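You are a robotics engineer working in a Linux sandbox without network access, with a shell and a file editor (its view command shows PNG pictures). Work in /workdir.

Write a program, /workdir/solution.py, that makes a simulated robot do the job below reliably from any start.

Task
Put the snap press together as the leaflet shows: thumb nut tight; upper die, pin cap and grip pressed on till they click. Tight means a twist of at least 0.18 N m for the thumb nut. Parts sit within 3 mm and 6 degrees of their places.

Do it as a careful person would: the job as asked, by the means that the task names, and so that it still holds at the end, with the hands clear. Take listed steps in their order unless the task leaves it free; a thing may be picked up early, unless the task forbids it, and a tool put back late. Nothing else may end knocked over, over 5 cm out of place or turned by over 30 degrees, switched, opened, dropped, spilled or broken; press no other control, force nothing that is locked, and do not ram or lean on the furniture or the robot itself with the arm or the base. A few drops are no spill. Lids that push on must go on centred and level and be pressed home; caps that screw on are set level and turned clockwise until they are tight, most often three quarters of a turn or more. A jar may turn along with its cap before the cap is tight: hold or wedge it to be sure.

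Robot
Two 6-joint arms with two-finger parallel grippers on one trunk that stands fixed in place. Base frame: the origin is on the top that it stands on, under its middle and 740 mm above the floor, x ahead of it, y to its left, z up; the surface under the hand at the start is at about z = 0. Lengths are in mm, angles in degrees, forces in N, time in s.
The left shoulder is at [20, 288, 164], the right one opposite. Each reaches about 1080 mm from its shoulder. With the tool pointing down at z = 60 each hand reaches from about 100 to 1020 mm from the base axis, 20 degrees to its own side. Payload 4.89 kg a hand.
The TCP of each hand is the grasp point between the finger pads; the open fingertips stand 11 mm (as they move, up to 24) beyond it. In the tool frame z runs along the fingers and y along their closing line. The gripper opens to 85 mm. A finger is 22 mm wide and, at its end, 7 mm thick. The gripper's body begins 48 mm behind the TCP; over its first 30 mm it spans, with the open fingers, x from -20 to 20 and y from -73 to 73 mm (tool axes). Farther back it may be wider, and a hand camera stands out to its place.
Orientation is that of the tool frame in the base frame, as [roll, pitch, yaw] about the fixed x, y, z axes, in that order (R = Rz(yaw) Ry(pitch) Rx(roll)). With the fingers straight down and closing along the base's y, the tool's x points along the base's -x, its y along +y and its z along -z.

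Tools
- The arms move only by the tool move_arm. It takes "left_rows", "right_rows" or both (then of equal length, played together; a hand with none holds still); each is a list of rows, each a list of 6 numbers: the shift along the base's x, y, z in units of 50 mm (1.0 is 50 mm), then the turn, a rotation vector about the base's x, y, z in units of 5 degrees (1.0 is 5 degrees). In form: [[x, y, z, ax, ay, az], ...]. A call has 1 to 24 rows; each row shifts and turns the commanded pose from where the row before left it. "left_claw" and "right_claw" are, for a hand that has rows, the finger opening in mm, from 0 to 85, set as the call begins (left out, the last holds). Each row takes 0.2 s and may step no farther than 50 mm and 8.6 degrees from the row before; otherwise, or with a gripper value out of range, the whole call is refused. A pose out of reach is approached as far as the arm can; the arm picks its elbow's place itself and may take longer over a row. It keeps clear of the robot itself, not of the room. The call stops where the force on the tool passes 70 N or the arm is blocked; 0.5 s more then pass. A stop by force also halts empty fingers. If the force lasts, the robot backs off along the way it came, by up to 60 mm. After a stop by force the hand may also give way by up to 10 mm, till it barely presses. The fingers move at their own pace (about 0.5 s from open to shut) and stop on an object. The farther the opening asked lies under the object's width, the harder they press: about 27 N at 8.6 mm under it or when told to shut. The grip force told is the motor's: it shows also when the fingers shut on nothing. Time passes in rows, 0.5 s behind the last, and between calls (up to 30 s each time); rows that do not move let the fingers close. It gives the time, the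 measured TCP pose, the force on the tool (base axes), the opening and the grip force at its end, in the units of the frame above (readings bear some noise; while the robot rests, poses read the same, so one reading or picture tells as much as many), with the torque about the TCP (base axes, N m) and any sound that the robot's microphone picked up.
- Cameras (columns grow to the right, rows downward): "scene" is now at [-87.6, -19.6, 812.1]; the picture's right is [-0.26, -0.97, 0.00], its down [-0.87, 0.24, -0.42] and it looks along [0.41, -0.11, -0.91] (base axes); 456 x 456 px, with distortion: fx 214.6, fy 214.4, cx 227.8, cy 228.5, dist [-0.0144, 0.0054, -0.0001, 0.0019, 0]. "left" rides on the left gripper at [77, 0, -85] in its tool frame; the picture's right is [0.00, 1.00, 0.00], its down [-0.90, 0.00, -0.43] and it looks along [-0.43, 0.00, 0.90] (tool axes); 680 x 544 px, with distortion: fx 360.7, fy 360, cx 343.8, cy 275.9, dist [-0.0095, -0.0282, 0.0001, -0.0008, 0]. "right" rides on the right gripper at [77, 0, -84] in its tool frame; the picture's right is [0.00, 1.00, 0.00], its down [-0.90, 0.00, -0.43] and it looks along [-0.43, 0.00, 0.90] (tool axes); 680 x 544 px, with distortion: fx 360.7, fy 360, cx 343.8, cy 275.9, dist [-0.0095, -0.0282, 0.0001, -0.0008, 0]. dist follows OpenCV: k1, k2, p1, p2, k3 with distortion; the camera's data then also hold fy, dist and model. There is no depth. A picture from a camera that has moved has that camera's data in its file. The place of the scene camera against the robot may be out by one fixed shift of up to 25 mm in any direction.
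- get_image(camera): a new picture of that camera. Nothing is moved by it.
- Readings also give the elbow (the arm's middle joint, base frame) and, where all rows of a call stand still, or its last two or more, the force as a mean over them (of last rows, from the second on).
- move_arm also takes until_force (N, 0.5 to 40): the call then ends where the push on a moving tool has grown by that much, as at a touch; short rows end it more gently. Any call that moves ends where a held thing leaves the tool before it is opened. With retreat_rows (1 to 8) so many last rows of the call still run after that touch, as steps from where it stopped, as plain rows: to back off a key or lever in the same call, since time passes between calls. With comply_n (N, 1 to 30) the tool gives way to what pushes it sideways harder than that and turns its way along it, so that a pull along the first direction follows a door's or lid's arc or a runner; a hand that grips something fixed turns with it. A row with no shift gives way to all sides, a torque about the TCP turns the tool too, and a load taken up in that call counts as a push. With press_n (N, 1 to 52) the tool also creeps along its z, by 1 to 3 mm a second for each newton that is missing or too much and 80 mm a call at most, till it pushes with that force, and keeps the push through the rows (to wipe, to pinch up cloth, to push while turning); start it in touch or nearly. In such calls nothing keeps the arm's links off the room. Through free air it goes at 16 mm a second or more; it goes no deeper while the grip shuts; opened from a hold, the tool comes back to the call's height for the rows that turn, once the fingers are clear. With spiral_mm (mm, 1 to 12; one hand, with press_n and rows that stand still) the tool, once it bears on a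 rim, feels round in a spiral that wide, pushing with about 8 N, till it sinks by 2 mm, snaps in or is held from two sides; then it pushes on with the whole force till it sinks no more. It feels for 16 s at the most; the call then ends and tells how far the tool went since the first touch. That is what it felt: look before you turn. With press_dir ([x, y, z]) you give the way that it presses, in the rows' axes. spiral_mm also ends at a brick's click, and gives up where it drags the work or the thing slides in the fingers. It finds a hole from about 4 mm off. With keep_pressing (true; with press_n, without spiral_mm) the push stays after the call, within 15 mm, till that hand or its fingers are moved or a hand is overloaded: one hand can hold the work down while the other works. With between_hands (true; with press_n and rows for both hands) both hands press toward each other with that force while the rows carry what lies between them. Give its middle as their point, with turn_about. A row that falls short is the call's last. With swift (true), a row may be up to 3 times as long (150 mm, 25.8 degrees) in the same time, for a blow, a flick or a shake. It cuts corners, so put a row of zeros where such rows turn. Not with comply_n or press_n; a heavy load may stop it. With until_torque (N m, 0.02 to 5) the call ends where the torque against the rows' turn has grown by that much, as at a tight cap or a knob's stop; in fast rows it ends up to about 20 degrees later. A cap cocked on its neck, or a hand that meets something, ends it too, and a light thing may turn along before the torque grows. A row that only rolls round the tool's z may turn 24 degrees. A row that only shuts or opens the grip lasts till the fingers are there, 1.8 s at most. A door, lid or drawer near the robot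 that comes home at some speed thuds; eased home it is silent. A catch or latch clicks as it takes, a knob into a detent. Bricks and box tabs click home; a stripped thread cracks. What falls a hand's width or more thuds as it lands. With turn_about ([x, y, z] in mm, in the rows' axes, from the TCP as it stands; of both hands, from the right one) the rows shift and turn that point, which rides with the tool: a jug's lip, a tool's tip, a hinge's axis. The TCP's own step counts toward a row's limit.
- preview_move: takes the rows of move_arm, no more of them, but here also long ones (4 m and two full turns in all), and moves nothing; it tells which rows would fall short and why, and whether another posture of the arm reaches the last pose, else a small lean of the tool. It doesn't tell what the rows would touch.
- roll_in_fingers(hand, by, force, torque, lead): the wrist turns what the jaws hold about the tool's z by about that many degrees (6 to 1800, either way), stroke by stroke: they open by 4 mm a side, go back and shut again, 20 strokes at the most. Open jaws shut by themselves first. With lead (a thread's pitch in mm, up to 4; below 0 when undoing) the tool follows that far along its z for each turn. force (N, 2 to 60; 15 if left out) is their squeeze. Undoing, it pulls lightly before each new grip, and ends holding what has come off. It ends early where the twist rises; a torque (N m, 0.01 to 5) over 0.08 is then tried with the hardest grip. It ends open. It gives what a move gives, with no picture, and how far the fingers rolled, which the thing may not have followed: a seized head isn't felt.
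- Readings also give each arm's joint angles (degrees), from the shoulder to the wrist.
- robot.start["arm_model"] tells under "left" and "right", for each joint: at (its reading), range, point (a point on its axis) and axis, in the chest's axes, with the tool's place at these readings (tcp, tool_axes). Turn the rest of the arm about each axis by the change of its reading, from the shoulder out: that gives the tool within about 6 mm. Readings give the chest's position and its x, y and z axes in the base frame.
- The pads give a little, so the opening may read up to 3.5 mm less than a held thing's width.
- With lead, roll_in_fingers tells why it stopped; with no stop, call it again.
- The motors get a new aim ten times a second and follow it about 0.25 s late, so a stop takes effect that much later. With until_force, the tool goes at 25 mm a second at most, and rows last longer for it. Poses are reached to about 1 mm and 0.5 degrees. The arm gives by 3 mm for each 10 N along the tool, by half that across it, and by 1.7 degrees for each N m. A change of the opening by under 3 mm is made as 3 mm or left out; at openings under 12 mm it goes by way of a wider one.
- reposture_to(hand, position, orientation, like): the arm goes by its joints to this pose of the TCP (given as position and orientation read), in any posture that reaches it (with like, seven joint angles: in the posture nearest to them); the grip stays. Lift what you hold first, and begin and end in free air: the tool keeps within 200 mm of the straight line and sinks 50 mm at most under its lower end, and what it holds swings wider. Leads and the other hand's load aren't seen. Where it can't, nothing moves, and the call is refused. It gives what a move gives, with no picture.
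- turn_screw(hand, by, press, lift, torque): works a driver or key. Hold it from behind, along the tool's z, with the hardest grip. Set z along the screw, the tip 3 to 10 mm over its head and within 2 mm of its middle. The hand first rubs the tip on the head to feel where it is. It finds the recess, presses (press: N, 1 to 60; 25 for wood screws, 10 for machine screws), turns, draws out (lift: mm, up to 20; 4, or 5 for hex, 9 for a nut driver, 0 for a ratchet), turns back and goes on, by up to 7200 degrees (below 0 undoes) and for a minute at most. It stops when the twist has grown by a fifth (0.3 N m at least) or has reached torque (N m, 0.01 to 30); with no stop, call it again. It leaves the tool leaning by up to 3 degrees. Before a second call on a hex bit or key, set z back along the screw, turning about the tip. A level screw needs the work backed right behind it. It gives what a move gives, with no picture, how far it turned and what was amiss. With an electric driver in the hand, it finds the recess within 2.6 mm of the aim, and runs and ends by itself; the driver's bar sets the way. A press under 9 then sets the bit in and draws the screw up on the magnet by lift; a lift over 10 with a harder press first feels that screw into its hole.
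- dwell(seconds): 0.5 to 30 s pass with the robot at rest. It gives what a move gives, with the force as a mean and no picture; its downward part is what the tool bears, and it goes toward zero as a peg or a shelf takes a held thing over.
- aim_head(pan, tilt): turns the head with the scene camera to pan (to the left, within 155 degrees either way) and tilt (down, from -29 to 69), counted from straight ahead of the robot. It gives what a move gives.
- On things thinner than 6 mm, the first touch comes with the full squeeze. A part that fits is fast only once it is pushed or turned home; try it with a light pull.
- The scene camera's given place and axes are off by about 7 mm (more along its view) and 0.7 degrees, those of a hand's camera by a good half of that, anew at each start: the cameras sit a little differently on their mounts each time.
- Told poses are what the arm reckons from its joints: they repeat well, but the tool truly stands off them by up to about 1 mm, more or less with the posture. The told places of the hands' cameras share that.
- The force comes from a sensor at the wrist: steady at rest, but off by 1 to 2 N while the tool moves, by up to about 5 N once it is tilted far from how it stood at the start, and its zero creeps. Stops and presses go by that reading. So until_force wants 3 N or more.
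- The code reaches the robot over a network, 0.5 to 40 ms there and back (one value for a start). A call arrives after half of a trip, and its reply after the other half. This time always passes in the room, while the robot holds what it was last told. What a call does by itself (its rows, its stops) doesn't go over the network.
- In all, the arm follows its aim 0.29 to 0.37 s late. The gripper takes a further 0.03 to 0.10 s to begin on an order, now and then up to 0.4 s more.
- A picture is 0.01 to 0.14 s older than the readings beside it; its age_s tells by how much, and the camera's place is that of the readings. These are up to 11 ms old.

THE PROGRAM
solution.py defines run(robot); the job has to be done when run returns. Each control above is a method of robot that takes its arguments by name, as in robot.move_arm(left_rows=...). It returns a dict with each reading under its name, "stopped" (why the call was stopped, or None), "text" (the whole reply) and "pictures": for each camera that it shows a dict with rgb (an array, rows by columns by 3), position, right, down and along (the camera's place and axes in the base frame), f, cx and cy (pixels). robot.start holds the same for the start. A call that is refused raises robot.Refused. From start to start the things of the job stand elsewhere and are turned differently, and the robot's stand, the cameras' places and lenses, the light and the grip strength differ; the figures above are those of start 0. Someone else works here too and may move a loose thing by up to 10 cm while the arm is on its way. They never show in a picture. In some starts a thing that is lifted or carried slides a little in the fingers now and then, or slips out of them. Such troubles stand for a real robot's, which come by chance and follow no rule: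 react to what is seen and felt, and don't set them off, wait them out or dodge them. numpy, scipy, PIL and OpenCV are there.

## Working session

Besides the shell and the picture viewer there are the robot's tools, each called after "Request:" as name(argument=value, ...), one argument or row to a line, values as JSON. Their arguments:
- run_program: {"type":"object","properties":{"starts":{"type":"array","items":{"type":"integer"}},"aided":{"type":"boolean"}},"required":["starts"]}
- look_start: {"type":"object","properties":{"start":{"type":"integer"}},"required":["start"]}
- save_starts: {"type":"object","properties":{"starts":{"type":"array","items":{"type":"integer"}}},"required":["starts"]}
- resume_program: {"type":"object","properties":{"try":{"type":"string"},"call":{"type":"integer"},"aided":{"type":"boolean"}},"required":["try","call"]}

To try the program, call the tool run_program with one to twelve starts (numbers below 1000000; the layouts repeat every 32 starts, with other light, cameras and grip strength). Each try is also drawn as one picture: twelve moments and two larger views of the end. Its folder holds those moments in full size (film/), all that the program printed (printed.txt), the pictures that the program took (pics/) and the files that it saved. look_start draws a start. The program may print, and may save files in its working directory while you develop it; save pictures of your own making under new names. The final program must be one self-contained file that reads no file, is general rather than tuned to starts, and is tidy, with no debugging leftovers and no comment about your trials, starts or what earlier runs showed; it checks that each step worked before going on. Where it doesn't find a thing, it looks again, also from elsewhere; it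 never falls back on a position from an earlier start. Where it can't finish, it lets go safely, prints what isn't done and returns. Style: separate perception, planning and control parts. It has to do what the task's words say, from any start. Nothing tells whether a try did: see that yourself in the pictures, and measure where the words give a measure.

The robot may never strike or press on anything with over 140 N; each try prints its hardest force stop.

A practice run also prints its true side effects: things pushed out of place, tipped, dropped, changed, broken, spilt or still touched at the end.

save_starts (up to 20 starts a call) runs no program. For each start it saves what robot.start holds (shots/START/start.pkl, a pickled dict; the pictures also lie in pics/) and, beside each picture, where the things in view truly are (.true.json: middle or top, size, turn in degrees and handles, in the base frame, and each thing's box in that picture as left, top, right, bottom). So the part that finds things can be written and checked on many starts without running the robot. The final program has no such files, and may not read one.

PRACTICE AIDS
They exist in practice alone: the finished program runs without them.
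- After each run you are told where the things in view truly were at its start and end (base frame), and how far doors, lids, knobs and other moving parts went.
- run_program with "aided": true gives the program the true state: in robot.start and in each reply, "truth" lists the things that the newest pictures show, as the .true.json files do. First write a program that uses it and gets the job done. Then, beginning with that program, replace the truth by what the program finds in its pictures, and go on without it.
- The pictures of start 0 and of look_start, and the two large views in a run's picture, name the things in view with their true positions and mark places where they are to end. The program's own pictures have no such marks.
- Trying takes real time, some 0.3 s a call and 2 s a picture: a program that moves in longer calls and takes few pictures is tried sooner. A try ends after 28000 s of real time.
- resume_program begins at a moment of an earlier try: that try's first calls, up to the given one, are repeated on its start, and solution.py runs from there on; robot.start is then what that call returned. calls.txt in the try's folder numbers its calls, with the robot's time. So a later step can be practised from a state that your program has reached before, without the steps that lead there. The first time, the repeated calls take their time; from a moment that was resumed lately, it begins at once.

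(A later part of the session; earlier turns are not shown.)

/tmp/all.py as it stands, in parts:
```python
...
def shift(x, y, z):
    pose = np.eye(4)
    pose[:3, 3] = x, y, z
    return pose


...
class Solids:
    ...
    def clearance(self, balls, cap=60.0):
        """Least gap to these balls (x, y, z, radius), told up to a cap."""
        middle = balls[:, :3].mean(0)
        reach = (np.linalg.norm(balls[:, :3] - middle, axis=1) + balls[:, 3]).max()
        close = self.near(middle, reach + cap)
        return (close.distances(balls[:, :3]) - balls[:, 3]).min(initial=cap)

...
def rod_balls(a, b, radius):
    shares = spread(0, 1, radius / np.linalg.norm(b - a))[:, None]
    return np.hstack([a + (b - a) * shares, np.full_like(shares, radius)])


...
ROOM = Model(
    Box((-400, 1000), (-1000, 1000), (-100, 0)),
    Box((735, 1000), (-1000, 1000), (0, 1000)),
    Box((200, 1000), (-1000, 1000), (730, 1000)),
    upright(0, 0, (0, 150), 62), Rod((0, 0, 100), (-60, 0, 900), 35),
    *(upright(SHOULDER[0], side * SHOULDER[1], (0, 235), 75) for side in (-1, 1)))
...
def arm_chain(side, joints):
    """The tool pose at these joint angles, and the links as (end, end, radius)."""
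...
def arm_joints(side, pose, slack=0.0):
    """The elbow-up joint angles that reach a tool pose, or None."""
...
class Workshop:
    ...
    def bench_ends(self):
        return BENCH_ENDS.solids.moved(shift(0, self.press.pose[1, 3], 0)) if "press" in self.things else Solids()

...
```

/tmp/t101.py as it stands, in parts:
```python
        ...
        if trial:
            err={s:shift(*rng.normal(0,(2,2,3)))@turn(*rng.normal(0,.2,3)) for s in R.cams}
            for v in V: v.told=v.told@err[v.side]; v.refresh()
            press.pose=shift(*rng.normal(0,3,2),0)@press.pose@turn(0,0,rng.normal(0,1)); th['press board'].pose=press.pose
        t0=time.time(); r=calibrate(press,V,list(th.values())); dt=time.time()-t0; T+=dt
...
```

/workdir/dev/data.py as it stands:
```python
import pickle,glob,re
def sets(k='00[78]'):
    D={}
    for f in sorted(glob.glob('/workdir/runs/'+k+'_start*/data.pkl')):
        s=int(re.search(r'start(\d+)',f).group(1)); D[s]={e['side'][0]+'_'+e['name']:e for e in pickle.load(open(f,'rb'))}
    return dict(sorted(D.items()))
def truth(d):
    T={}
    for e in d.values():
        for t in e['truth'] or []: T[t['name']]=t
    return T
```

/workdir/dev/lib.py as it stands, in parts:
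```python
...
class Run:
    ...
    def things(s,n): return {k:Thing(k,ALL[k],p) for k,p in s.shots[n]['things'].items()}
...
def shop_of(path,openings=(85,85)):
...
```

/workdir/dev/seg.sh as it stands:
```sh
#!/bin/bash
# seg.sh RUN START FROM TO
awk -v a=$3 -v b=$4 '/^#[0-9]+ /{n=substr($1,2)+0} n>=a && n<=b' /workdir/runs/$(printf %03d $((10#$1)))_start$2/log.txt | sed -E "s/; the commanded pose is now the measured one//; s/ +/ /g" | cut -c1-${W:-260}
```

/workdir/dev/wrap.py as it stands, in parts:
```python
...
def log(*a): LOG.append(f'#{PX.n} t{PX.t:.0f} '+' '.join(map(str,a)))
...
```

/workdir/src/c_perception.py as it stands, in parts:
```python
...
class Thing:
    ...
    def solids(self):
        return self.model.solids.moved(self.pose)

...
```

```bash
cd /workdir; export OMP_NUM_THREADS=1; sed -i 's/rng.normal(0,(2,2,3)))@turn(\*rng.normal(0,.2,3))/rng.normal(0,(3.5,3.5,5)))@turn(*rng.normal(0,.35,3))/; s/rng.normal(0,3,2)/rng.normal(0,5,2)/' /tmp/t101.py; (python3 /tmp/t101.py 4 $(ls runs | grep -E "^04[04]") > /tmp/o1.txt &  python3 /tmp/t101.py 4 $(ls runs | grep -E "^04[57]") > /tmp/o2.txt; wait); cat /tmp/o1.txt /tmp/o2.txt | awk '{printf "%s ", $0; if (NR%2==0) print ""}'
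```

```text
040_start64 0.58(1.3,2s) 0.58(1.2,1s) 0.58(1.3,1s) 0.58(1.3,1s) 040_start67 0.59(0.4,2s) 0.59(0.4,2s) 0.58(0.4,1s) 0.58(0.4,1s) 
040_start68 0.57(0.7,2s) 0.57(0.7,2s) 0.57(0.7,1s) 0.57(0.7,1s) 040_start70 0.58(0.4,1s) 0.58(0.4,1s) 0.58(0.4,1s) 0.58(0.4,1s) 
040_start75 0.62(0.9,1s) 0.62(0.9,1s) 0.62(0.9,1s) 0.62(0.9,2s) 040_start76 0.53(0.8,1s) 0.53(0.8,1s) 0.53(0.8,1s) 0.53(0.6,1s) 
040_start82 0.58(0.7,1s) 0.58(0.7,1s) 0.58(0.7,1s) 0.58(0.7,1s) 040_start85 0.54(0.2,2s) 0.54(0.2,2s) 0.54(0.2,2s) 0.54(0.2,2s) 
040_start87 0.55(0.7,2s) 0.55(0.7,2s) 0.55(0.7,1s) 0.55(0.7,1s) 040_start92 0.55(0.5,1s) 0.55(0.5,1s) 0.55(0.5,1s) 0.55(0.5,1s) 
040_start94 0.59(0.8,2s) 0.60(0.8,2s) 0.60(0.8,2s) 0.60(0.8,2s) 040_start95 0.60(0.4,2s) 0.60(0.4,2s) 0.60(0.4,2s) 0.60(0.4,2s) 
044_start102 0.59(0.7,2s) 0.59(0.7,2s) 0.59(0.7,1s) 0.59(0.7,2s) 044_start103 0.54(0.5,1s) 0.54(0.6,2s) 0.54(0.6,2s) 0.54(0.5,6s) 
044_start107 0.58(0.8,1s) 0.58(0.8,1s) 0.58(0.8,1s) 0.58(0.8,1s) 044_start108 0.55(0.6,1s) 0.55(0.3,1s) 0.55(0.5,1s) 0.55(0.5,1s) 
044_start109 0.60(1.1,1s) 0.60(1.2,1s) 0.60(1.1,1s) 0.60(1.1,1s) 044_start114 0.62(0.7,1s) 0.62(0.8,1s) 0.62(0.7,1s) 0.62(0.7,1s) 
044_start117 0.48(1.4,1s) 0.48(1.4,1s) 0.48(1.4,1s) 0.48(1.4,1s) 044_start119 0.56(0.8,2s) 0.56(0.7,1s) 0.56(0.8,2s) 0.56(0.7,2s) 
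044_start124 0.56(0.6,2s) 0.56(0.6,2s) 0.56(0.6,1s) 0.56(0.6,1s) 044_start127 0.54(1.2,2s) 0.54(1.2,2s) 0.54(1.2,2s) 0.54(1.2,2s) 
044_start99 0.58(1.0,2s) 0.58(1.0,2s) 0.58(1.0,2s) 0.58(1.0,2s) 0 92 1.3727512592854707 
045_start128 0.50(0.7,1s) 0.50(0.7,1s) 0.50(0.7,1s) 0.50(0.7,1s) 045_start130 0.53(0.2,1s) 0.53(0.2,1s) 0.53(0.2,1s) 0.53(0.2,1s) 
045_start131 0.58(1.5,1s) 0.58(1.5,1s) 0.58(1.5,1s) 0.58(1.5,1s) 045_start132 0.52(0.7,1s) 0.52(0.7,1s) 0.52(0.8,1s) 0.52(0.7,1s) 
045_start136 0.62(1.2,1s) 0.62(1.2,1s) 0.62(1.2,1s) 0.62(1.2,1s) 045_start137 0.55(0.9,1s) 0.55(0.9,1s) 0.55(0.9,1s) 0.55(0.9,1s) 
045_start138 0.59(0.3,1s) 0.59(0.3,1s) 0.59(0.3,1s) 0.59(0.3,1s) 045_start142 0.52(1.1,1s) 0.52(1.1,1s) 0.52(1.1,1s) 0.52(1.1,1s) 
045_start145 0.56(0.9,2s) 0.56(0.9,2s) 0.56(0.9,2s) 0.56(0.9,2s) 045_start157 0.58(0.5,2s) 0.58(0.5,2s) 0.58(0.5,2s) 0.58(0.5,2s) 
045_start158 0.60(1.2,2s) 0.60(1.2,2s) 0.60(1.2,2s) 0.60(1.2,2s) 047_start193 0.51(0.7,2s) 0.51(0.7,1s) 0.51(0.7,1s) 0.51(0.7,3s) 
047_start197 0.62(1.3,1s) 0.62(1.3,1s) 0.62(1.3,1s) 0.62(1.3,2s) 047_start207 0.61(0.4,2s) 0.61(0.4,2s) 0.61(0.4,2s) 0.61(0.4,2s) 
047_start208 0.58(1.4,1s) 0.58(1.4,2s) 0.58(1.4,1s) 0.58(1.4,1s) 047_start211 0.61(0.3,1s) 0.61(0.3,1s) 0.61(0.3,1s) 0.61(0.3,1s) 
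047_start212 0.52(0.7,1s) 0.52(0.7,1s) 0.52(0.7,1s) 0.52(0.7,2s) 047_start213 0.53(0.9,1s) 0.53(0.9,1s) 0.53(0.9,1s) 0.53(0.9,1s) 
047_start214 0.52(1.3,1s) 0.52(1.3,1s) 0.52(1.3,1s) 0.52(1.0,1s) 047_start216 0.56(0.8,1s) 0.56(0.8,1s) 0.56(0.8,1s) 0.56(0.8,2s) 
047_start217 0.58(0.8,2s) 0.58(0.8,2s) 0.58(0.8,2s) 0.58(0.8,2s) 0 84 1.2077560254505701 
```

```bash
cd /workdir; W=250 dev/seg.sh 047 197 485 575 | grep -v "^#[0-9]* t[0-9]* press"; echo; W=330 dev/seg.sh 047 207 470 600 | grep -v "^#[0-9]* t[0-9]* press"
```

```text
#494 t859 search 0.72 upper die c[272.41 212.62 14.19] ax[ 0.68 0.73 -0. ] err[ 2.41 -0.38 -0.81] tilt 90 2s
#494 t859 plan left w14 to seat tip r2.9 h15.7 pick h49 t35 camdn 15s
#500 t885 follow 0.56 d[ 0.05 -0.01 -0.3 ] upper die c[272.46 212.61 13.89] ax[ 0.68 0.73 -0. ] err[ 2.46 -0.39 -1.11] tilt 90
#503 t888 follow 0.57 d[-0.1 0.27 0.13] upper die c[272.35 212.88 14.03] ax[ 0.69 0.73 -0. ] err[ 2.35 -0.12 -0.97] tilt 90
#506 t892 picked upper die opening 13.6 cpu 1s
#506 t892 == state picked upper die
#522 t918 slid search 2s [-0.45 -0.07 -1.94 0.06 0.44 -0. ]
#522 t918 gauge 0.40 h-161 t55 camup views 3 d[-0.36 -0.3 -2.17] r[ 0.09 0.55 -0.13] slack [0. 0. 0.] [-0.94 -0.71 0.49] [-0. -0.5 0.65] upper die c[332.28 -4.51 69.85] ax[-0. 0. -1.] err[ 1.28 -0.51 -1.15] tilt 180 | host [ 0.53 -34.9 80.26]
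#527 t928 [move_arm] {'until_force': 14.221235774327361} r:p[283.4 -17. 148.5] F[0.1 0.1 0.2] T[0.01 0.14 0.02] o0.0 g30.8 stop=stopped in row 4 (right hand): the held thing left the tool 
#528 t929 TROUBLE upper die : the part has slipped out of the fingers @ ['step', 'mount', 'press_home', 'brace', 'travel', 'goes', 'withdraw', 'feel', 'line', 'play', 'drive'] l:[349.6 1.9 74.7] h-161 t55 camup o13.6 F[2.4 1.6 0.7] r:[283.4 -17.1 148
#528 t929 == state trouble
#551 t959 slid search 3s [-0.27 -0.01 0.44 -0.04 0.13 -0.06]
#551 t959 gauge 0.45 h-171 t55 camup views 3 d[-0.15 -0.28 0.42] r[-0.02 0.1 -0.26] slack [0. 0. 0.] [-0.48 -0.49 0.18] [-0.24 -0.6 0.03] upper die c[331.06 -5.57 69.85] ax[-0. 0.01 -1. ] err[ 1.06 -0.57 -1.15] tilt 179 | host [ 0.98 -35.08 80.24]
#560 t978 [move_arm] {'until_force': 3} r:p[331.4 -5.1 193.1] F[ 0.5 -0.2 0.7] T[0.02 0.08 0.01] o0.0 g27.7 stop=stopped in row 7 (right hand): ASKED 
#561 t980 [move_arm] {'until_force': 6} l:p[350.3 -1.9 83.4] F[ 2.2 1.8 -2.1] T[-0.07 0.17 0.18] o13.6 g38.0 stop=stopped in row 5 (left hand): ASKED 
#561 t980 slide left 0.20 F[ 2.2 1.8 -2.1] off [-0.38 -0.15 -0.2 0.14 -0.14 0.11]
#565 t984 [move_arm] {} l:p[349.8 -1.8 84. ] F[ 2.9 3.5 -17.5] T[-0.1 -0.13 0.16] o13.6 g38.1 r:p[332.3 -4.3 194.2] F[ 1.9 -1.8 17. ] T[-0.05 0.44 0.01] o0.0 g27.5 stop= {'heard': 'snap'}

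#470 t819 follow 0.72 d[ 0.3 0.02 -0.15] upper die c[270.45 229.97 15.13] ax[-0. 0. -1.] err[ 0.45 -0.03 -0.87] tilt 180
#473 t824 picked upper die opening 13.2 cpu 1s
#473 t824 == state picked upper die
#476 t831 [move_arm] {'until_force': 4} l:p[281.9 237.3 33.6] F[-0.9 0.7 -0.9] T[-0.19 -0.01 0.18] o13.2 g26.0 stop=stopped in row 11 (left hand): ASKED 
#476 t831 slide left -1.14 F[-0.9 0.7 -0.9] off [ 0.17 0.18 -1.14 -0.19 -0.09 0.35]
#487 t843 search 0.73 upper die c[270.8 223.8 14.45] ax[-0.7 -0.72 0.01] err[-0.2 -1.2 -0.55] tilt 90 4s
#487 t843 plan right w14 to seat tip r2.7 h15.5 pick h-134 t40 camup 34s
#492 t880 follow 0.57 d[ 0.27 0.71 -0.25] upper die c[271.07 224.5 14.2 ] ax[-0.7 -0.71 0.02] err[ 0.07 -0.5 -0.8 ] tilt 90
#495 t883 follow 0.59 d[ 0.12 -0.06 -0.06] upper die c[271.19 224.45 14.14] ax[-0.7 -0.71 0.01] err[ 0.19 -0.55 -0.86] tilt 90
#498 t887 picked upper die opening 13.5 cpu 1s
#498 t887 == state picked upper die
#500 t891 [move_arm] {} r:p[366.3 133.8 148.8] F[ 0.3 -0.5 -0.9] T[ 0.04 0.13 -0.09] o0.0 g21.4 stop=stopped in row 9 (right hand): the held thing left the tool 
#500 t891 TROUBLE upper die : the part has slipped out of the fingers @ ['step', 'mount', 'line_up', 'travel', 'goes', 'crosses', 'follow', 'play', 'drive'] l:[204. 186.8 55.1] h30 t40 camup o85.1 F[ 0.7 -0.4 0.9] r:[366.3 133.8 148.8] h-164 t42 camup o0.0 F[ 0.3 -0.5 -0.9]
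#500 t891 == state trouble
#518 t917 search 0.17 upper die c[355.43 115.99 21.25] ax[-0. -0. 1.] err[ 46.43 -38.01 14.25] tilt 90 1s
#518 t917 search 0.69 upper die c[307.74 152.8 4.7 ] ax[ 0.68 -0.73 -0.01] err[-1.26 -1.2 -2.3 ] tilt 90 3s
#528 t940 search 0.72 upper die c[308.61 153.83 7.42] ax[ 0.68 -0.73 -0. ] err[-0.39 -0.17 0.42] tilt 90 2s
#528 t940 plan none 27s
#528 t940 plan none 52s
#528 t940 plan left w14 to small board[270.5 206.89 16.45] tip r1.5 h-0.7 pick h-137 t16 camdn 88s
#536 t980 follow 0.59 d[-0.63 -0.61 -0.41] upper die c[307.99 153.22 7.01] ax[ 0.67 -0.74 0. ] err[-1.01 -0.78 0.01] tilt 90
#540 t984 follow 0.52 d[-0.22 -0.09 -0.31] upper die c[307.76 153.13 6.7 ] ax[ 0.68 -0.74 0. ] err[-1.24 -0.87 -0.3 ] tilt 90
#543 t989 picked upper die opening 13.5 cpu 1s
#543 t989 == state picked upper die
#548 t1001 [move_arm] {'until_force': 4} l:p[278.2 207. 35.7] F[-0.6 0.8 -0.7] T[-0.13 0. 0.06] o13.5 g25.6 stop=stopped in row 11 (left hand): ASKED 
#548 t1001 slide left -1.45 F[-0.6 0.8 -0.7] off [ 0.21 -0.18 -1.45 0.05 -0.09 0.39]
#559 t1012 search 0.74 upper die c[270.26 214.09 13.87] ax[-0.02 1. 0.01] err[ 0.26 -0.91 -1.13] tilt 90 3s
#559 t1012 plan right w14 to seat tip r1.4 h11.3 pick h88 t21 camdn 65s
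#567 t1056 follow 0.62 d[0. 0.71 1.74] upper die c[270.26 214.79 15.61] ax[-0.01 1. 0.01] err[ 0.26 -0.21 0.61] tilt 90
#568 t1061 [move_arm] {'until_force': 8.0} r:p[269.1 210.9 39.9] F[ 0.1 0.2 -0.1] T[-0.05 0.02 -0.01] o24.8 g0.1 stop= {'the right forearm leant on something, up to 33 N': '', 'hardest press of base, trunk or arm so far': '32 N'}
#569 t1062 [move_arm] {} r:p[270.1 210.6 39.9] F[-0.1 0.2 0. ] T[-0.04 0.01 0. ] o24.8 g0.0 stop= {'the right forearm leant on something, up to 54 N': '', 'hardest press of base, trunk or arm so far': '54 N'}
#570 t1064 [move_arm] {} r:p[269.7 209.3 51.6] F[-0.3 0.4 -0.5] T[-0.04 -0.03 -0.02] o24.8 g0.1 stop=stopped in row 4 (right hand): the arm was blocked (forearm on something outside) {'the right forearm leant on something, up to 76 N': '', 'hardest press of base, trunk or arm so far': '76 N', 'stops so far': 1}
#570 t1064 TROUBLE upper die : the right arm stopped in row 4 (right hand): the arm was blocked (forearm on something outside) @ ['step', 'mount', 'fetch', 'pick', 'settle', 'play', 'drive'] l:[500.2 458.6 400.4] h-26 t0 camdn o85.1 F[-0.3 -0.3 -0.5] r:[269.7 209.3 51.6] h88 t20 camdn o24.8 F[-0.3 0.4 -0.5]
#570 t1064 == state trouble
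#571 t1066 [move_arm] {} l:p[500.2 458.6 400.4] F[-0.3 0.1 -0.7] T[-0.03 -0.02 -0.01] o85.1 g0.0 stop= {'hardest press of base, trunk or arm so far': '76 N', 'stops so far': 1}
#572 t1067 [move_arm] {} r:p[269.7 209.4 51.7] F[-0.1 0.7 -0.5] T[-0.07 0. -0.01] o24.8 g0.1 stop= {'hardest press of base, trunk or arm so far': '76 N', 'stops so far': 1}
#573 t1069 [move_arm] {'until_force': 8.0} r:p[269.5 209. 76.9] F[-0.3 0.7 -0.5] T[-0.07 -0.01 -0.03] o24.8 g0.1 stop= {'hardest press of base, trunk or arm so far': '76 N', 'stops so far': 1}
#575 t1073 [move_arm] {} l:p[478.2 80.7 238.7] F[-1.7 1.8 -3.4] T[-0.28 0.24 0.26] o85.1 g0.0 stop= {'hardest press of base, trunk or arm so far': '76 N', 'stops so far': 1}
#576 t1074 [move_arm] {} l:p[478.3 80.6 238.7] F[-1.4 1.6 -3.4] T[-0.28 0.27 0.24] o85.1 g0.1 stop= {'hardest press of base, trunk or arm so far': '76 N', 'stops so far': 1}
#578 t1075 [move_arm] {'until_force': 8.0} l:p[473.6 80.4 238.7] F[-1. 1.4 -3.6] T[-0.26 0.34 0.2 ] o85.1 g0.0 stop= {'hardest press of base, trunk or arm so far': '76 N', 'stops so far': 1}
#580 t1078 [move_arm] {} l:p[290.3 287.6 54.8] F[-0.1 0.9 -0.8] T[-0.19 0.01 0.07] o85.1 g0.0 stop= {'hardest press of base, trunk or arm so far': '76 N', 'stops so far': 1}
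#581 t1079 [move_arm] {} l:p[290.3 287.6 54.8] F[-0.3 0.9 -0.4] T[-0.14 0. 0.08] o85.1 g0.0 stop= {'hardest press of base, trunk or arm so far': '76 N', 'stops so far': 1}
#584 t1084 [move_arm] {} l:p[392.5 214.2 79.8] F[-1.2 2.1 -4.3] T[-0.19 0.44 0.26] o85.1 g0.1 stop= {'hardest press of base, trunk or arm so far': '76 N', 'stops so far': 1}
#585 t1084 [move_arm] {} l:p[392.6 214.6 79.9] F[-1.3 2.2 -4.2] T[-0.21 0.42 0.27] o85.1 g0.0 stop= {'hardest press of base, trunk or arm so far': '76 N', 'stops so far': 1}
#586 t1084 search 0.63 upper die c[268.99 214.77 12.7 ] ax[-0.03 1. -0.03] err[-1.01 -0.23 -2.3 ] tilt 90 3s
#586 t1084 plan left w14 to small board[275.05 220.73 16.45] tip r1.5 h6.2 pick h-108 t2 camdn 30s
#588 t1120 [move_arm] {} r:p[ 499.9 -400.6 400.7] F[-0.4 0.1 0. ] T[ 0.01 -0.04 0. ] o24.8 g0.0 stop= {'hardest press of base, trunk or arm so far': '76 N', 'stops so far': 1}
#589 t1121 [move_arm] {'left_claw': 25.0} l:p[392.5 214.6 79.9] F[-1.3 2.2 -4.3] T[-0.2 0.43 0.26] o24.8 g0.1 stop= {'hardest press of base, trunk or arm so far': '76 N', 'stops so far': 1}
#591 t1124 [move_arm] {} l:p[269.8 215. 65.2] F[0.5 0.4 0.1] T[-0.05 0.09 -0.01] o24.8 g0.0 stop= {'hardest press of base, trunk or arm so far': '76 N', 'stops so far': 1}
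#592 t1125 [move_arm] {} l:p[269.9 214.9 65.2] F[ 0.6 0.2 -0.1] T[-0.03 0.11 -0.01] o24.8 g0.1 stop= {'hardest press of base, trunk or arm so far': '76 N', 'stops so far': 1}
#593 t1125 follow 0.47 d[ 1.34 -0.41 1.93] upper die c[270.33 214.36 14.63] ax[-0.02 1. -0.04] err[ 0.33 -0.64 -0.37] tilt 90
#594 t1127 [move_arm] {'until_force': 8.0} l:p[270.7 213. 36.7] F[-0.1 0.5 -0.4] T[-0.08 0.02 -0.01] o24.8 g0.0 stop= {'hardest press of base, trunk or arm so far': '76 N', 'stops so far': 1}
#595 t1128 [move_arm] {} l:p[270.6 214.1 37.8] F[-0.2 0.3 -0.1] T[-0.05 -0.01 0. ] o24.8 g0.1 stop= {'hardest press of base, trunk or arm so far': '76 N', 'stops so far': 1}
#596 t1130 [move_arm] {} l:p[271.4 213.1 37.7] F[-0.1 0.4 0. ] T[-0.07 0.01 -0.02] o24.8 g0.0 stop= {'hardest press of base, trunk or arm so far': '76 N', 'stops so far': 1}
#597 t1131 [move_arm] {} l:p[270.4 213.1 37.2] F[-0.3 0.1 -0.9] T[-0.02 -0.01 -0.01] o24.8 g0.1 stop= {'hardest press of base, trunk or arm so far': '76 N', 'stops so far': 1}
#598 t1132 [move_arm] {} l:p[270.4 213.1 37.2] F[-0.3 0.2 -0.5] T[-0.03 -0.02 -0.02] o24.8 g0.1 stop= {'hardest press of base, trunk or arm so far': '76 N', 'stops so far': 1}
#599 t1132 follow 0.55 d[ 0.01 -0.04 -0.19] upper die c[270.34 214.32 14.45] ax[-0.02 1. -0. ] err[ 0.34 -0.68 -0.55] tilt 90
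#600 t1133 [move_arm] {'until_force': 8.0} l:p[270.7 212.4 36.6] F[-0.6 0.4 -0.2] T[-0.06 -0.05 -0.01] o24.8 g0.0 stop= {'hardest press of base, trunk or arm so far': '76 N', 'stops so far': 1}
```

```bash
cd /workdir; sed -n 1,276p src/b_models.py
```

```text
# --- The press.  Its frame lies under the middle of its board: the threaded stud
# --- stands at -x, and the head reaches out to -y.

DIE_Y, POST_Y, STUD_X, DOWEL_X = -35.0, 5.0, -70.0, 60.0
PLATE_TOP, ANVIL_TOP, HEAD_TOP = 29.3, 43.0, 130.0
PIVOT = (0.0, 30.0, 180.6)
FORK_HALF = 15.4
BOARD_TOP = 8.0

PRESS = Model(
    Box((-35, 35), (-64, 86), (17.5, PLATE_TOP)),
    upright(0, DIE_Y, (100, HEAD_TOP), 18.95, 3), Ring((0, DIE_Y, HEAD_TOP), 11.8),
    Box((-13.6, 13.6), (-21, 13), (100, HEAD_TOP), 4, joined=("-y", "+y")),
    Box((-15, 15), (13, 50), (100, HEAD_TOP)),
    Box((-15, 15), (30, 68), (PLATE_TOP, HEAD_TOP)),
    Box((-15, 15), (68, 80), (PLATE_TOP, 95)),
    Box((-7.8, 7.8), (16, 42), (HEAD_TOP, 170)),
    *(Box((side * 7.8, side * FORK_HALF), (13.2, 46.8), (HEAD_TOP, 195.8), 3, joined=("-z",)) for side in (-1, 1)),
    *(Ring((side * FORK_HALF, *PIVOT[1:]), 4.55, (1, 0, 0)) for side in (-1, 1)),
    colour="green", twins=[(0, 0, 180)],
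    trim=(upright(0, DIE_Y, (PLATE_TOP, ANVIL_TOP), 14.2, 3), Ring((0, DIE_Y, ANVIL_TOP), 5.4),
          *(upright(x, POST_Y, (17.5, PLATE_TOP), 11.3, 3) for x in (STUD_X, DOWEL_X)),
          upright(STUD_X, POST_Y, (PLATE_TOP, 48), 3), upright(DOWEL_X, POST_Y, (PLATE_TOP, 45), 3)))

PRESS_BOARD = Model(Box((-95, 95), (-110, 110), (0, 17.5)), colour="brown")

SMALL_BOARD = Model(
    Box((-95, 95), (-85, 85), (0, 7.8), 8),
    Box((40, 80), (-75, 75), (7.8, 29.7), 8),
    *(upright(0, y, (7.8, 17.5), 6.7, 4) for y in (-45, 45)),
    colour="brown", twins=[(0, 0, 90), (0, 0, 180), (0, 0, 270)])

LEVER_BOARD = Model(
    Box((-109.7, 109.7), (-109.7, 109.7), (0, 7.8), 8),
    Box((-95, -65), (55, 85), (7.8, 29.7), 6),
    upright(-80, -70, (7.8, 29.5), 4.3, 4),
    *(Box((-25, 25), (y - 3.9, y + 3.9), (7.8, 17.7), 6) for y in (-45, 45)),
    *(Box((50, 100), (y - 4.8, y + 4.8), (7.8, 17.7), 6) for y in (-5, 85)),
    *(Box((x - 3, x + 3), (y - 4.8, y + 4.8), (17.7, 24)) for x in (64.5, 85.5) for y in (-5, 85)),
    colour="brown", twins=[(0, 0, 90), (0, 0, 180), (0, 0, 270)])

LEAFLET = Model(
    Box((0, 4), (-210, 210), (0, 297), 12, frame=shift(-96.5, 0, 0) @ turn(0, 27, 0)), colour="paper",
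    trim=(Box((38, 96.5), (-210, 210), (0, 265)), Box((-25, 38), (-210, 210), (0, 135))))

# --- The parts.  Each goes to its seat along its own -z.  A turned part has its
# --- origin in the middle of the end that goes first.

HALF_TURNS = (0, 0, 180), (0, 180, 0), (180, 0, 0)
TANG = shift(0, -105, 0) @ turn(65, 0, 0)

MODELS = {
    "edge guide": Model(
        Box((-87, 76.8), (-14.85, 14.85), (0, 4.85), 4),
        *(Ring((x, 0, z), 3.8, step=1.2) for x in (STUD_X, DOWEL_X) for z in (0, 4.85)), twins=HALF_TURNS,
        mirrors=(Box((-39.7, 39.7), (-14.85, -11.3), (4.85, 20.75), 4, joined=("-z",)),)),
    "thumb nut": Model(section((0, 4), 7.85, "a"), section((4, 15), 14.1), Ring((0, 0, 15), 3.1),
                       Ring((0, 0, 0), 3.1), twins=[(180, 0, 0)]),
    "lower die": Model(section((0, 11), 3.8, ""), section((11, 22), 9.5, "a"), section((22, 22.9), (9.5, 8.7), "b"),
                       colour="brass"),
    "guide bushing": Model(section((0, 2), (8.35, 10), "a"), section((2, 28), 10, "b"), section((28, 37), 15.35),
                           Ring((0, 0, 37), 12.6), Ring((0, 0, 0), 7.4), colour="brass"),
    "return spring": Model(section((0.8, 25.4), 10.2), colour="wire"),
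    "ram": Model(section((0, 6), 3, ""), section((6, 79.8), 6.9, "a", 3), section((79.8, 88.4), 12.35),
                 upright(0, 0, (88.4, 90), 8)),
    "upper die": Model(section((0, 14), 6.95), section((14, 16), (6.95, 5.4), "b"), Ring((0, 0, 0), 4.2),
                       colour="brass", twins=[(180, 0, 0)]),
    "press lever": Model(
        Box((-6.9, 6.9), (-105, 15), (-9.8, 9.8), 4),
        *(Ring((side * 6.9, 0, 0), 4.55, (1, 0, 0)) for side in (-1, 1)),
        colour="green", twins=HALF_TURNS,
        trim=(Rod(*carry(TANG, [(0, 0, 0), (0, 0, 9)]), 6.9, 3, "b"),
              Rod(*carry(TANG, [(0, 0, 9), (0, 0, 57)]), 5, 3, ""))),
    "pivot pin": Model(section((0, 2.5), (1.5, 2.6), ""), section((2.5, 8.2), 2.6, ""), section((8.2, 40), 3.9, "a"),
                       section((40, 51), 9.45, "a"), section((51, 51.9), (9.45, 8.6), "b")),
    "pin cap": Model(section((0, 12.5), 10), section((12.5, 14), (10, 8.5), "b"), Ring((0, 0, 0), 4.2),
                     colour="red", twins=[(180, 0, 0)]),
    "lever grip": Model(section((0, 4), (11.4, 10.35), "a"), section((4, 35), (10.35, 11.35), "", 3),
                        section((35, 66), (11.35, 12.35), "", 3), section((66, 72), (12.35, 9), "b"),
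                        Ring((0, 0, 0), 6.2), twins=[(180, 0, 0)]),
}


@dataclass(frozen=True, eq=False)
class Handle:
    """Where the fingers can hold a part.

    That is on a stretch (span) of the frame's z axis, closing along its y on
    that width.  slant is the best angle between the fingers and the frame's -z,
    and flaw tells how much worse the handle serves than the part's best one.
    The pads have to reach beyond the axis by depth.
    """
    span: tuple
    width: float
    slant: float
    frame: np.ndarray = field(default_factory=lambda: SAME)
    flaw: float = 0.0
    depth: float = 0.0


class Part:
    """A part of the kit: seat is its pose on its host, and lead how far before that it is still clear of it."""

    def __init__(self, host, seat, lead, *handles):
        self.host, self.seat, self.lead, self.handles = host, seat, lead, handles


LEAN = 30


def guide_handles(yaw, length):
    """Towards one end of the edge guide: by the fence or the plate's edges.

    When it leans it can be taken cornerwise, and when it stands on its side by the plate's faces.
    """
    axis = turn(0, 0, yaw) @ turn(0, 90, 0)
    return (Handle((-5, 38), 4, 70, shift(0, -13.1, 17) @ axis),
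            Handle((42, length), 29.7, 70, shift(0, 0, 3) @ axis),
            Handle((-5, 38), 4.85, 70, shift(0, 9, 2.4) @ turn(-90, 0, 0) @ axis),
            *(Handle((42, length), 28.1, 70, shift(0, 0, 2.4) @ axis @ turn(0, 0, lean), 0.5, 5.5)
              for lean in (-LEAN, LEAN)))


PARTS = {
    "edge guide": Part("press", shift(0, POST_Y, 30), 40, *guide_handles(180, 82), *guide_handles(0, 74)),
    "thumb nut": Part("press", shift(STUD_X, POST_Y, 35), 13, Handle((4, 15), 28, 20)),
    "lower die": Part("press", shift(0, DIE_Y, ANVIL_TOP - 11), 14, Handle((11, 22), 19, 60)),
    "guide bushing": Part("press", shift(0, DIE_Y, HEAD_TOP - 28), 33,
                          Handle((28, 37), 30.5, 0), Handle((3, 26), 20, 90, flaw=0.3)),
    "return spring": Part("guide bushing", shift(0, 0, 32), 10, Handle((10, 25.4), 20.5, 0)),
    "ram": Part("guide bushing", shift(0, 0, -22), 85, Handle((80, 88), 25, 0), Handle((35, 75), 13.8, 90, flaw=0.3)),
    "upper die": Part("ram", shift(0, 0, 6) @ turn(180, 0, 0), 8.5, Handle((0, 14), 14, 130)),
    "press lever": Part("press", shift(*PIVOT), 31, Handle((35, 100), 13.8, 90, turn(90, 0, 0) @ turn(0, 0, 90)),
                        Handle((35, 103), 19.6, 90, turn(90, 0, 0), 0.3)),
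    "pivot pin": Part("press", shift(*PIVOT) @ turn(0, -90, 0) @ shift(0, 0, FORK_HALF - 40), 45,
                      Handle((40, 51.5), 19, 40)),
    "pin cap": Part("pivot pin", shift(0, 0, 8.2) @ turn(180, 0, 0), 13, Handle((2, 12.5), 20, 40)),
    "lever grip": Part("press lever", TANG @ shift(0, 0, 9), 54, Handle((25, 64), 23, 60)),
}

# For each push fit, the thing and the point on it that the other hand holds against the push.
BACKS = {
    "upper die": ("ram", (0, 0, 90)),
    "pin cap": ("pivot pin", (0, 0, 52)),
    "lever grip": ("press", (0, 47, 186)),
}

THREAD_LENGTH = 5.5
KNURL = PARTS["thumb nut"].handles[0]

# Where the boards keep the parts that they have a place for.
HOMES = {
    "lower die": ("small board", shift(60, -45, 19)),
    "ram": ("small board", shift(60, 45, 8)),
    "upper die": ("small board", shift(-60, -45, 24) @ turn(180, 0, 0)),
    "pivot pin": ("lever board", shift(-80, 70, 8.5)),
    "press lever": ("lever board", shift(75, 85, 28)),
    "lever grip": ("lever board", shift(-80, -70, 8)),
}
# These sit so snugly there that they are taken to be at home till a close look tells otherwise.
NESTED = "lower die", "ram", "upper die", "pivot pin", "press lever"

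# --- The robot.  The left arm is the mirror image of the right one.

SIDES = {"left": 1, "right": -1}
MIRROR = np.diag([1.0, -1, 1, 1])
SHOULDER = np.array([60.0, -420, 164])
UPPER_ARM, FOREARM, WRIST_OFFSET, WRIST_LINK, TOOL_LENGTH = 425.0, 392.0, 134.0, 100.0, 242.0
JOINT_RANGE = np.array([[-160, 160], [-48, 108], [6, 160], [-62, 268], [14, 141], [-170, 170]], float)
CAMERA_PLACE = np.array([77.0, 0, -85])
FULL_OPENING = 85.0

ROOM = Model(
    Box((-400, 1000), (-1000, 1000), (-100, 0)),
    Box((735, 1000), (-1000, 1000), (0, 1000)),
    Box((200, 1000), (-1000, 1000), (730, 1000)),
    upright(0, 0, (0, 150), 62), Rod((0, 0, 100), (-60, 0, 900), 35),
    *(upright(SHOULDER[0], side * SHOULDER[1], (0, 235), 75) for side in (-1, 1)))

# What stands at the two ends of the bench, in whose middle the press is.
BENCH_ENDS = Model(Box((-500, 700), (-1200, -650), (0, 1000)), Box((-130, 700), (655, 1200), (0, 1000)))


def fingertip(opening):
    """How far the fingertips stand beyond the TCP: they swing forward as they shut."""
    return math.sqrt(57.5 ** 2 - (opening / 2 - 5.7) ** 2) - 33.5


@functools.lru_cache(maxsize=None)
def hand_model(opening, with_camera=True):
    """The gripper in the tool frame, at an opening in whole mm."""
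    tip, half = fingertip(opening), opening / 2
    swing = math.radians(46 * (1 - opening / FULL_OPENING) - 7)
    shapes = [Link((0, 0, -150), (0, 0, -128), 39), Rod((0, 0, -115), (0, 0, -102), 39),
              Box((-20, 20), (-38, 38), (-103, -62), grid=20),
              Box((-58, -32), (-20, 20), (-120, -82), grid=13)]
    if with_camera:
        shapes += [Box((-14, 14), (-16, 16), (-28, 0), frame=shift(74, 0, -87) @ turn(0, -25.5, 0), grid=14),
                   Link((38, 0, -122), (66, 0, -108), 10)]
    for side in (-1, 1):
        knuckle = (side * (30.6 + 31.7 * math.cos(swing)), -83.5 + 31.7 * math.sin(swing))
        heel = (side * (half + 25.5), tip - 51)
        shapes += [Box((-11, 11), (side * half, side * (half + 7.5)), (tip - 37.5, tip), grid=7.5),
                   Box((-9, 9), (side * (half + 7.5), side * (half + 13.5)), (tip - 40, tip - 4), grid=9)]
        for x in (-1, 1):
            shapes += [Link((x * 7, *knuckle), (x * 7, *heel), 8),
                       Link((x * 12.5, side * 13.2, -77.5), (x * 8, side * (half + 7.6), tip - 44.5), 7.5)]
    return Model(*shapes)


def pad_model(opening):
    """The sharp edges of the finger pads that the hand's own camera sees."""
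    tip, lines = fingertip(opening) - 0.8, []
    for side in (-1, 1):
        face, seam, back = (side * (opening / 2 + depth) for depth in (0, 1.25, 6.5))
        lines += [Line((11, seam, tip - 36), (11, seam, tip - 5), 2),
                  Line((11, back, tip - 36), (11, back, tip - 5), 2),
                  Line((11, seam, tip - 37.5), (11, back, tip - 37.5), 1),
                  Line((-11, face, tip - 36), (-11, face, tip - 5), 2),
                  Line((-7, face, tip), (7, face, tip), 2),
                  Line((10, seam, tip - 1.2), (10, back, tip - 1.2), 1)]
    return Model(*lines)


def arm_chain(side, joints):
    """The tool pose at these joint angles, and the links as (end, end, radius)."""
    pan, lift, elbow, pitch, yaw, roll = np.radians(joints)
    ahead = np.array([math.cos(pan), math.sin(pan), 0])
    across = np.array([-ahead[1], ahead[0], 0])

    def along(angle):
        return ahead * math.sin(angle) + UP * math.cos(angle)

    bend = SHOULDER + UPPER_ARM * along(lift)
    wrist = bend + FOREARM * along(lift + elbow)
    link = along(lift + elbow - pitch + math.pi / 2)
    centre = wrist + WRIST_OFFSET * across + WRIST_LINK * link
    z = along(lift + elbow - pitch + math.pi) * math.sin(yaw) + across * math.cos(yaw)
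    x = -link * math.cos(roll) - cross(z, link) * math.sin(roll)
    pose = np.eye(4)
    pose[:3] = np.column_stack([x, cross(z, x), z, centre + TOOL_LENGTH * z])
    links = [(SHOULDER + 138 * across, bend + 138 * across, 62), (bend + 138 * across, bend, 62),
             (bend + 7 * across, wrist + 7 * across, 48), (wrist - 10 * across, wrist + 134 * across, 50),
             (centre - 120 * link, centre + 10 * link, 50), (centre - 20 * z, centre + 80 * z, 48)]
    if side == "left":
        flip = MIRROR[:3, :3]
        return MIRROR @ pose @ MIRROR, [(flip @ a, flip @ b, radius) for a, b, radius in links]
    return pose, links


def arm_joints(side, pose, slack=0.0):
    """The elbow-up joint angles that reach a tool pose, or None."""
    if side == "left":
        pose = MIRROR @ pose @ MIRROR
    x, z = pose[:3, 0], pose[:3, 2]
    centre = pose[:3, 3] - TOOL_LENGTH * z - SHOULDER
    reach = math.hypot(centre[0], centre[1])
    if reach < WRIST_OFFSET + 30 - slack:
        return None
    pan = math.atan2(centre[1], centre[0]) - math.asin(WRIST_OFFSET / reach)
    ahead = np.array([math.cos(pan), math.sin(pan), 0])
    across = np.array([-ahead[1], ahead[0], 0])
    slope = math.atan2(z @ ahead, z[2]) % (2 * math.pi) - math.pi / 2
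    link = ahead * math.sin(slope) + UP * math.cos(slope)
    wrist = centre - WRIST_OFFSET * across - WRIST_LINK * link
    cosine = (wrist @ wrist - UPPER_ARM ** 2 - FOREARM ** 2) / (2 * UPPER_ARM * FOREARM)
    if abs(cosine) > 1:
        return None
    elbow = math.acos(cosine)
    lift = math.atan2(wrist @ ahead, wrist[2]) - math.atan2(FOREARM * math.sin(elbow), UPPER_ARM + FOREARM * cosine)
    joints = np.degrees([pan, lift, elbow, lift + elbow + math.pi / 2 - slope,
                         math.acos(np.clip(z @ across, -1, 1)), math.atan2(-x @ cross(z, link), -x @ link)])
    within = np.all(joints >= JOINT_RANGE[:, 0] - slack) and np.all(joints <= JOINT_RANGE[:, 1] + slack)
    return joints if within else None
```

```bash
cd /workdir; cat > /tmp/t102.py <<'E'
exec(open('/workdir/dev/lib.py').read())
j,s=shop_of('runs/047_start207/state570.pkl')
h=s.hands['right']; 
for dz in (0,-12,-15):
    P=shift(0,0,dz)@h.pose; q=arm_joints('right',P,12); print(P[:3,3],q)
    for a,b,r in arm_chain('right',q)[1]:
        B=rod_balls(a,b,r)
        print('  ',a,b,r,'room',ROOM.solids.clearance(B,200),'ends',s.bench_ends.clearance(B,200),'things',{n:round(t.solids.clearance(B,200)) for n,t in s.things.items() if t.solids.clearance(B,200)<80})
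E
python3 /tmp/t102.py; grep -n "forearm\|leant" runs/*/log.txt | cut -c1-230 | head -20; sed -n 565,572p runs/047_start207/calls.txt | cut -c1-400; ls runs/047_start207/film
```

```text
[269.7 209.3  51.6] [ 55.93  28.93 108.21 154.55  79.33 -33.53]
   [ -54.32 -342.7   164.  ] [  60.84 -172.4   535.97] 62 room 1.000052097410105 ends 200.0 things {}
   [  60.84 -172.4   535.97] [ 175.16 -249.7   535.97] 62 room 99.01568621270937 ends 200.0 things {}
   [ 169.36 -245.78  535.97] [318.71 -24.91 248.61] 48 room 148.4336864480675 ends 200.0 things {'press': 37, 'guide bushing': 62, 'return spring': 43, 'ram': 32}
   [332.8  -34.44 248.61] [213.51  46.23 248.61] 50 room 134.94052085967095 ends 200.0 things {'press': 25, 'guide bushing': 61, 'return spring': 42, 'ram': 32}
   [202.82  30.42 242.63] [272.3  133.18 281.52] 50 room 120.4529747304889 ends 200.0 things {'press': 49}
   [266.73 118.33 297.28] [267.87 153.05 203.51] 48 room 155.51000707410066 ends 200.0 things {'press': 41}
[269.7 209.3  39.6] [ 55.93  30.19 108.56 156.16  79.33 -33.53]
   [ -54.32 -342.7   164.  ] [  65.42 -165.63  531.34] 62 room 1.000052097410105 ends 200.0 things {}
   [  65.42 -165.63  531.34] [ 179.73 -242.94  531.34] 62 room 95.19615458039533 ends 200.0 things {}
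   [ 173.93 -239.02  531.34] [318.71 -24.91 236.61] 48 room 152.3643135439728 ends 200.0 things {'press': 30, 'guide bushing': 50, 'return spring': 31, 'ram': 20}
   [332.8  -34.44 236.61] [213.51  46.23 236.61] 50 room 128.8303197734768 ends 200.0 things {'press': 17, 'guide bushing': 49, 'return spring': 31, 'ram': 20}
   [202.82  30.42 230.63] [272.3  133.18 269.52] 50 room 114.24095625381511 ends 200.0 things {'press': 41}
   [266.73 118.33 285.28] [267.87 153.05 191.51] 48 room 143.51000707410066 ends 200.0 things {'press': 36}
[269.7 209.3  36.6] [ 55.93  30.52 108.63 156.56  79.33 -33.53]
   [ -54.32 -342.7   164.  ] [  66.57 -163.93  530.13] 62 room 1.000052097410105 ends 200.0 things {}
   [  66.57 -163.93  530.13] [ 180.89 -241.23  530.13] 62 room 94.27182464863137 ends 200.0 things {}
   [ 175.09 -237.31  530.13] [318.71 -24.91 233.61] 48 room 153.4144721960085 ends 200.0 things {'press': 29, 'guide bushing': 47, 'return spring': 28, 'ram': 17}
   [332.8  -34.44 233.61] [213.51  46.23 233.61] 50 room 127.39674468234563 ends 200.0 things {'press': 15, 'guide bushing': 46, 'return spring': 28, 'ram': 17}
   [202.82  30.42 227.63] [272.3  133.18 266.52] 50 room 112.78915962170609 ends 200.0 things {'press': 39}
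   [266.73 118.33 282.28] [267.87 153.05 188.51] 48 room 140.51000707410077 ends 200.0 things {'press': 35}
runs/040_start67/log.txt:31:#151 t347    [move_arm] {'right_claw': 85.0} r:p[ 461.6 -594.8  110.7] F[0.  0.9 0.3] T[-0.11 -0.02  0.  ] o85.3 g0.0 stop=stopped in row 9 (right hand): the arm was blocked (forearm on something outsid
runs/040_start67/log.txt:32:#151 t347 TROUBLE edge guide : the right arm stopped in row 9 (right hand): the arm was blocked (forearm on something outside); the commanded pose is now the measured one @ ['step', 'mount', 'fetch', 'l
runs/040_start67/log.txt:34:#152 t348    [move_arm] {} l:p[347.9 109.  299. ] F[ 1.1  0.9 -0.1] T[-0.15  0.15 -0.03] o85.3 g0.0 stop= {'the right forearm leant on something, up to 22 N': '', 'stops so far': 1}
runs/040_start67/log.txt:35:#153 t349    [move_arm] {} r:p[ 461.4 -593.6  110.5] F[0.3 0.1 0.8] T[ 0.01  0.02 -0.01] o85.3 g0.1 stop= {'the right forearm leant on something, up to 21 N': '', 'stops so far': 1}
runs/040_start67/log.txt:36:#154 t351    [move_arm] {'left_claw': 85.0} l:p[347.9 109.9 298.9] F[ 1.1  1.3 -0.1] T[-0.2   0.15 -0.01] o85.3 g0.1 stop= {'the right forearm leant on something, up to 20 N': '', 'stops so far': 1}
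runs/040_start67/log.txt:37:#155 t352    [move_arm] {} l:p[347.8 109.9 298.9] F[ 1.7  1.2 -0.2] T[-0.18  0.23 -0.05] o85.3 g0.0 stop= {'the right forearm leant on something, up to 20 N': '', 'stops so far': 1}
runs/040_start67/log.txt:39:#157 t354    [move_arm] {'right_claw': 85.0} r:p[ 462.  -579.1  109.1] F[-0.5 -0.6  0.8] T[ 0.1  -0.09  0.02] o85.3 g0.1 stop=stopped in row 2 (right hand): the arm was blocked (forearm on something out
runs/040_start67/log.txt:40:#157 t354 TROUBLE edge guide : the right arm stopped in row 2 (right hand): the arm was blocked (forearm on something outside); the commanded pose is now the measured one @ ['step', 'mount', 'fetch', 'l
runs/047_start207/log.txt:132:#568 t1061    [move_arm] {'until_force': 8.0} r:p[269.1 210.9  39.9] F[ 0.1  0.2 -0.1] T[-0.05  0.02 -0.01] o24.8 g0.1 stop= {'the right forearm leant on something, up to 33 N': '', 'hardest press of 
runs/047_start207/log.txt:133:#569 t1062    [move_arm] {} r:p[270.1 210.6  39.9] F[-0.1  0.2  0. ] T[-0.04  0.01  0.  ] o24.8 g0.0 stop= {'the right forearm leant on something, up to 54 N': '', 'hardest press of base, trunk or arm
runs/047_start207/log.txt:134:#570 t1064    [move_arm] {} r:p[269.7 209.3  51.6] F[-0.3  0.4 -0.5] T[-0.04 -0.03 -0.02] o24.8 g0.1 stop=stopped in row 4 (right hand): the arm was blocked (forearm on something outside); the command
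runs/047_start207/log.txt:135:#570 t1064 TROUBLE upper die : the right arm stopped in row 4 (right hand): the arm was blocked (forearm on something outside); the commanded pose is now the measured one @ ['step', 'mount', 'fetch', 
565 1054.8 s move_arm
566 1055.7 s move_arm
567 1055.7 s get_image
568 1060.8 s move_arm
569 1062.3 s move_arm
570 1064.5 s move_arm
571 1065.8 s move_arm
572 1067.0 s move_arm
00_0s.png
01_34s.png
02_122s.png
03_180s.png
04_298s.png
05_416s.png
06_641s.png
07_922s.png
08_1185s.png
09_1383s.png
10_1709s.png
11_1831s.png
```

```bash
cd /workdir; cat > /tmp/t103.py <<'E'
import glob,re,os
for d in sorted(glob.glob('/workdir/runs/04[0457]_*')):
    L=open(d+'/log.txt').read().splitlines(); plan=None; out=[]
    g=sorted(float(x) for x in re.findall(r' g(\d+\.\d)',' '.join(L)) if float(x)>15); g=g[len(g)//2]
    for i,l in enumerate(L):
        if '  plan ' in l and 'none' not in l: plan=l.split('plan ')[1]
        if 'picked upper die op' in l: out.append('   UD '+plan+' '+l.split()[6])
        if 'TROUBLE' in l and 'slipped' in l: out.append('   SLIP '+l[:40]+' '+str(re.findall(r"@ (\[.*?\])",l)[0][16:70])+' after '+plan)
    if any('SLIP' in o for o in out): print(os.path.basename(d),int(d.split('start')[1])%32,'g',g); print('\n'.join(out))
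    else: print(os.path.basename(d),'g',g,[o[6:] for o in out if 'seat' in o])
E
python3 /tmp/t103.py | cut -c1-200
```

```text
040_start64 g 36.2 []
040_start67 g 25.6 []
040_start68 g 37.6 ['left w14 to seat tip r2.7 h15.5 pick h47 t40 camup 6s 13.5']
040_start70 g 28.3 []Traceback (most recent call last):
  File "/tmp/t103.py", line 4, in <module>
    g=sorted(float(x) for x in re.findall(r' g(\d+\.\d)',' '.join(L)) if float(x)>15); g=g[len(g)//2]
                                                                                         ~^^^^^^^^^^^
IndexError: list index out of range
```

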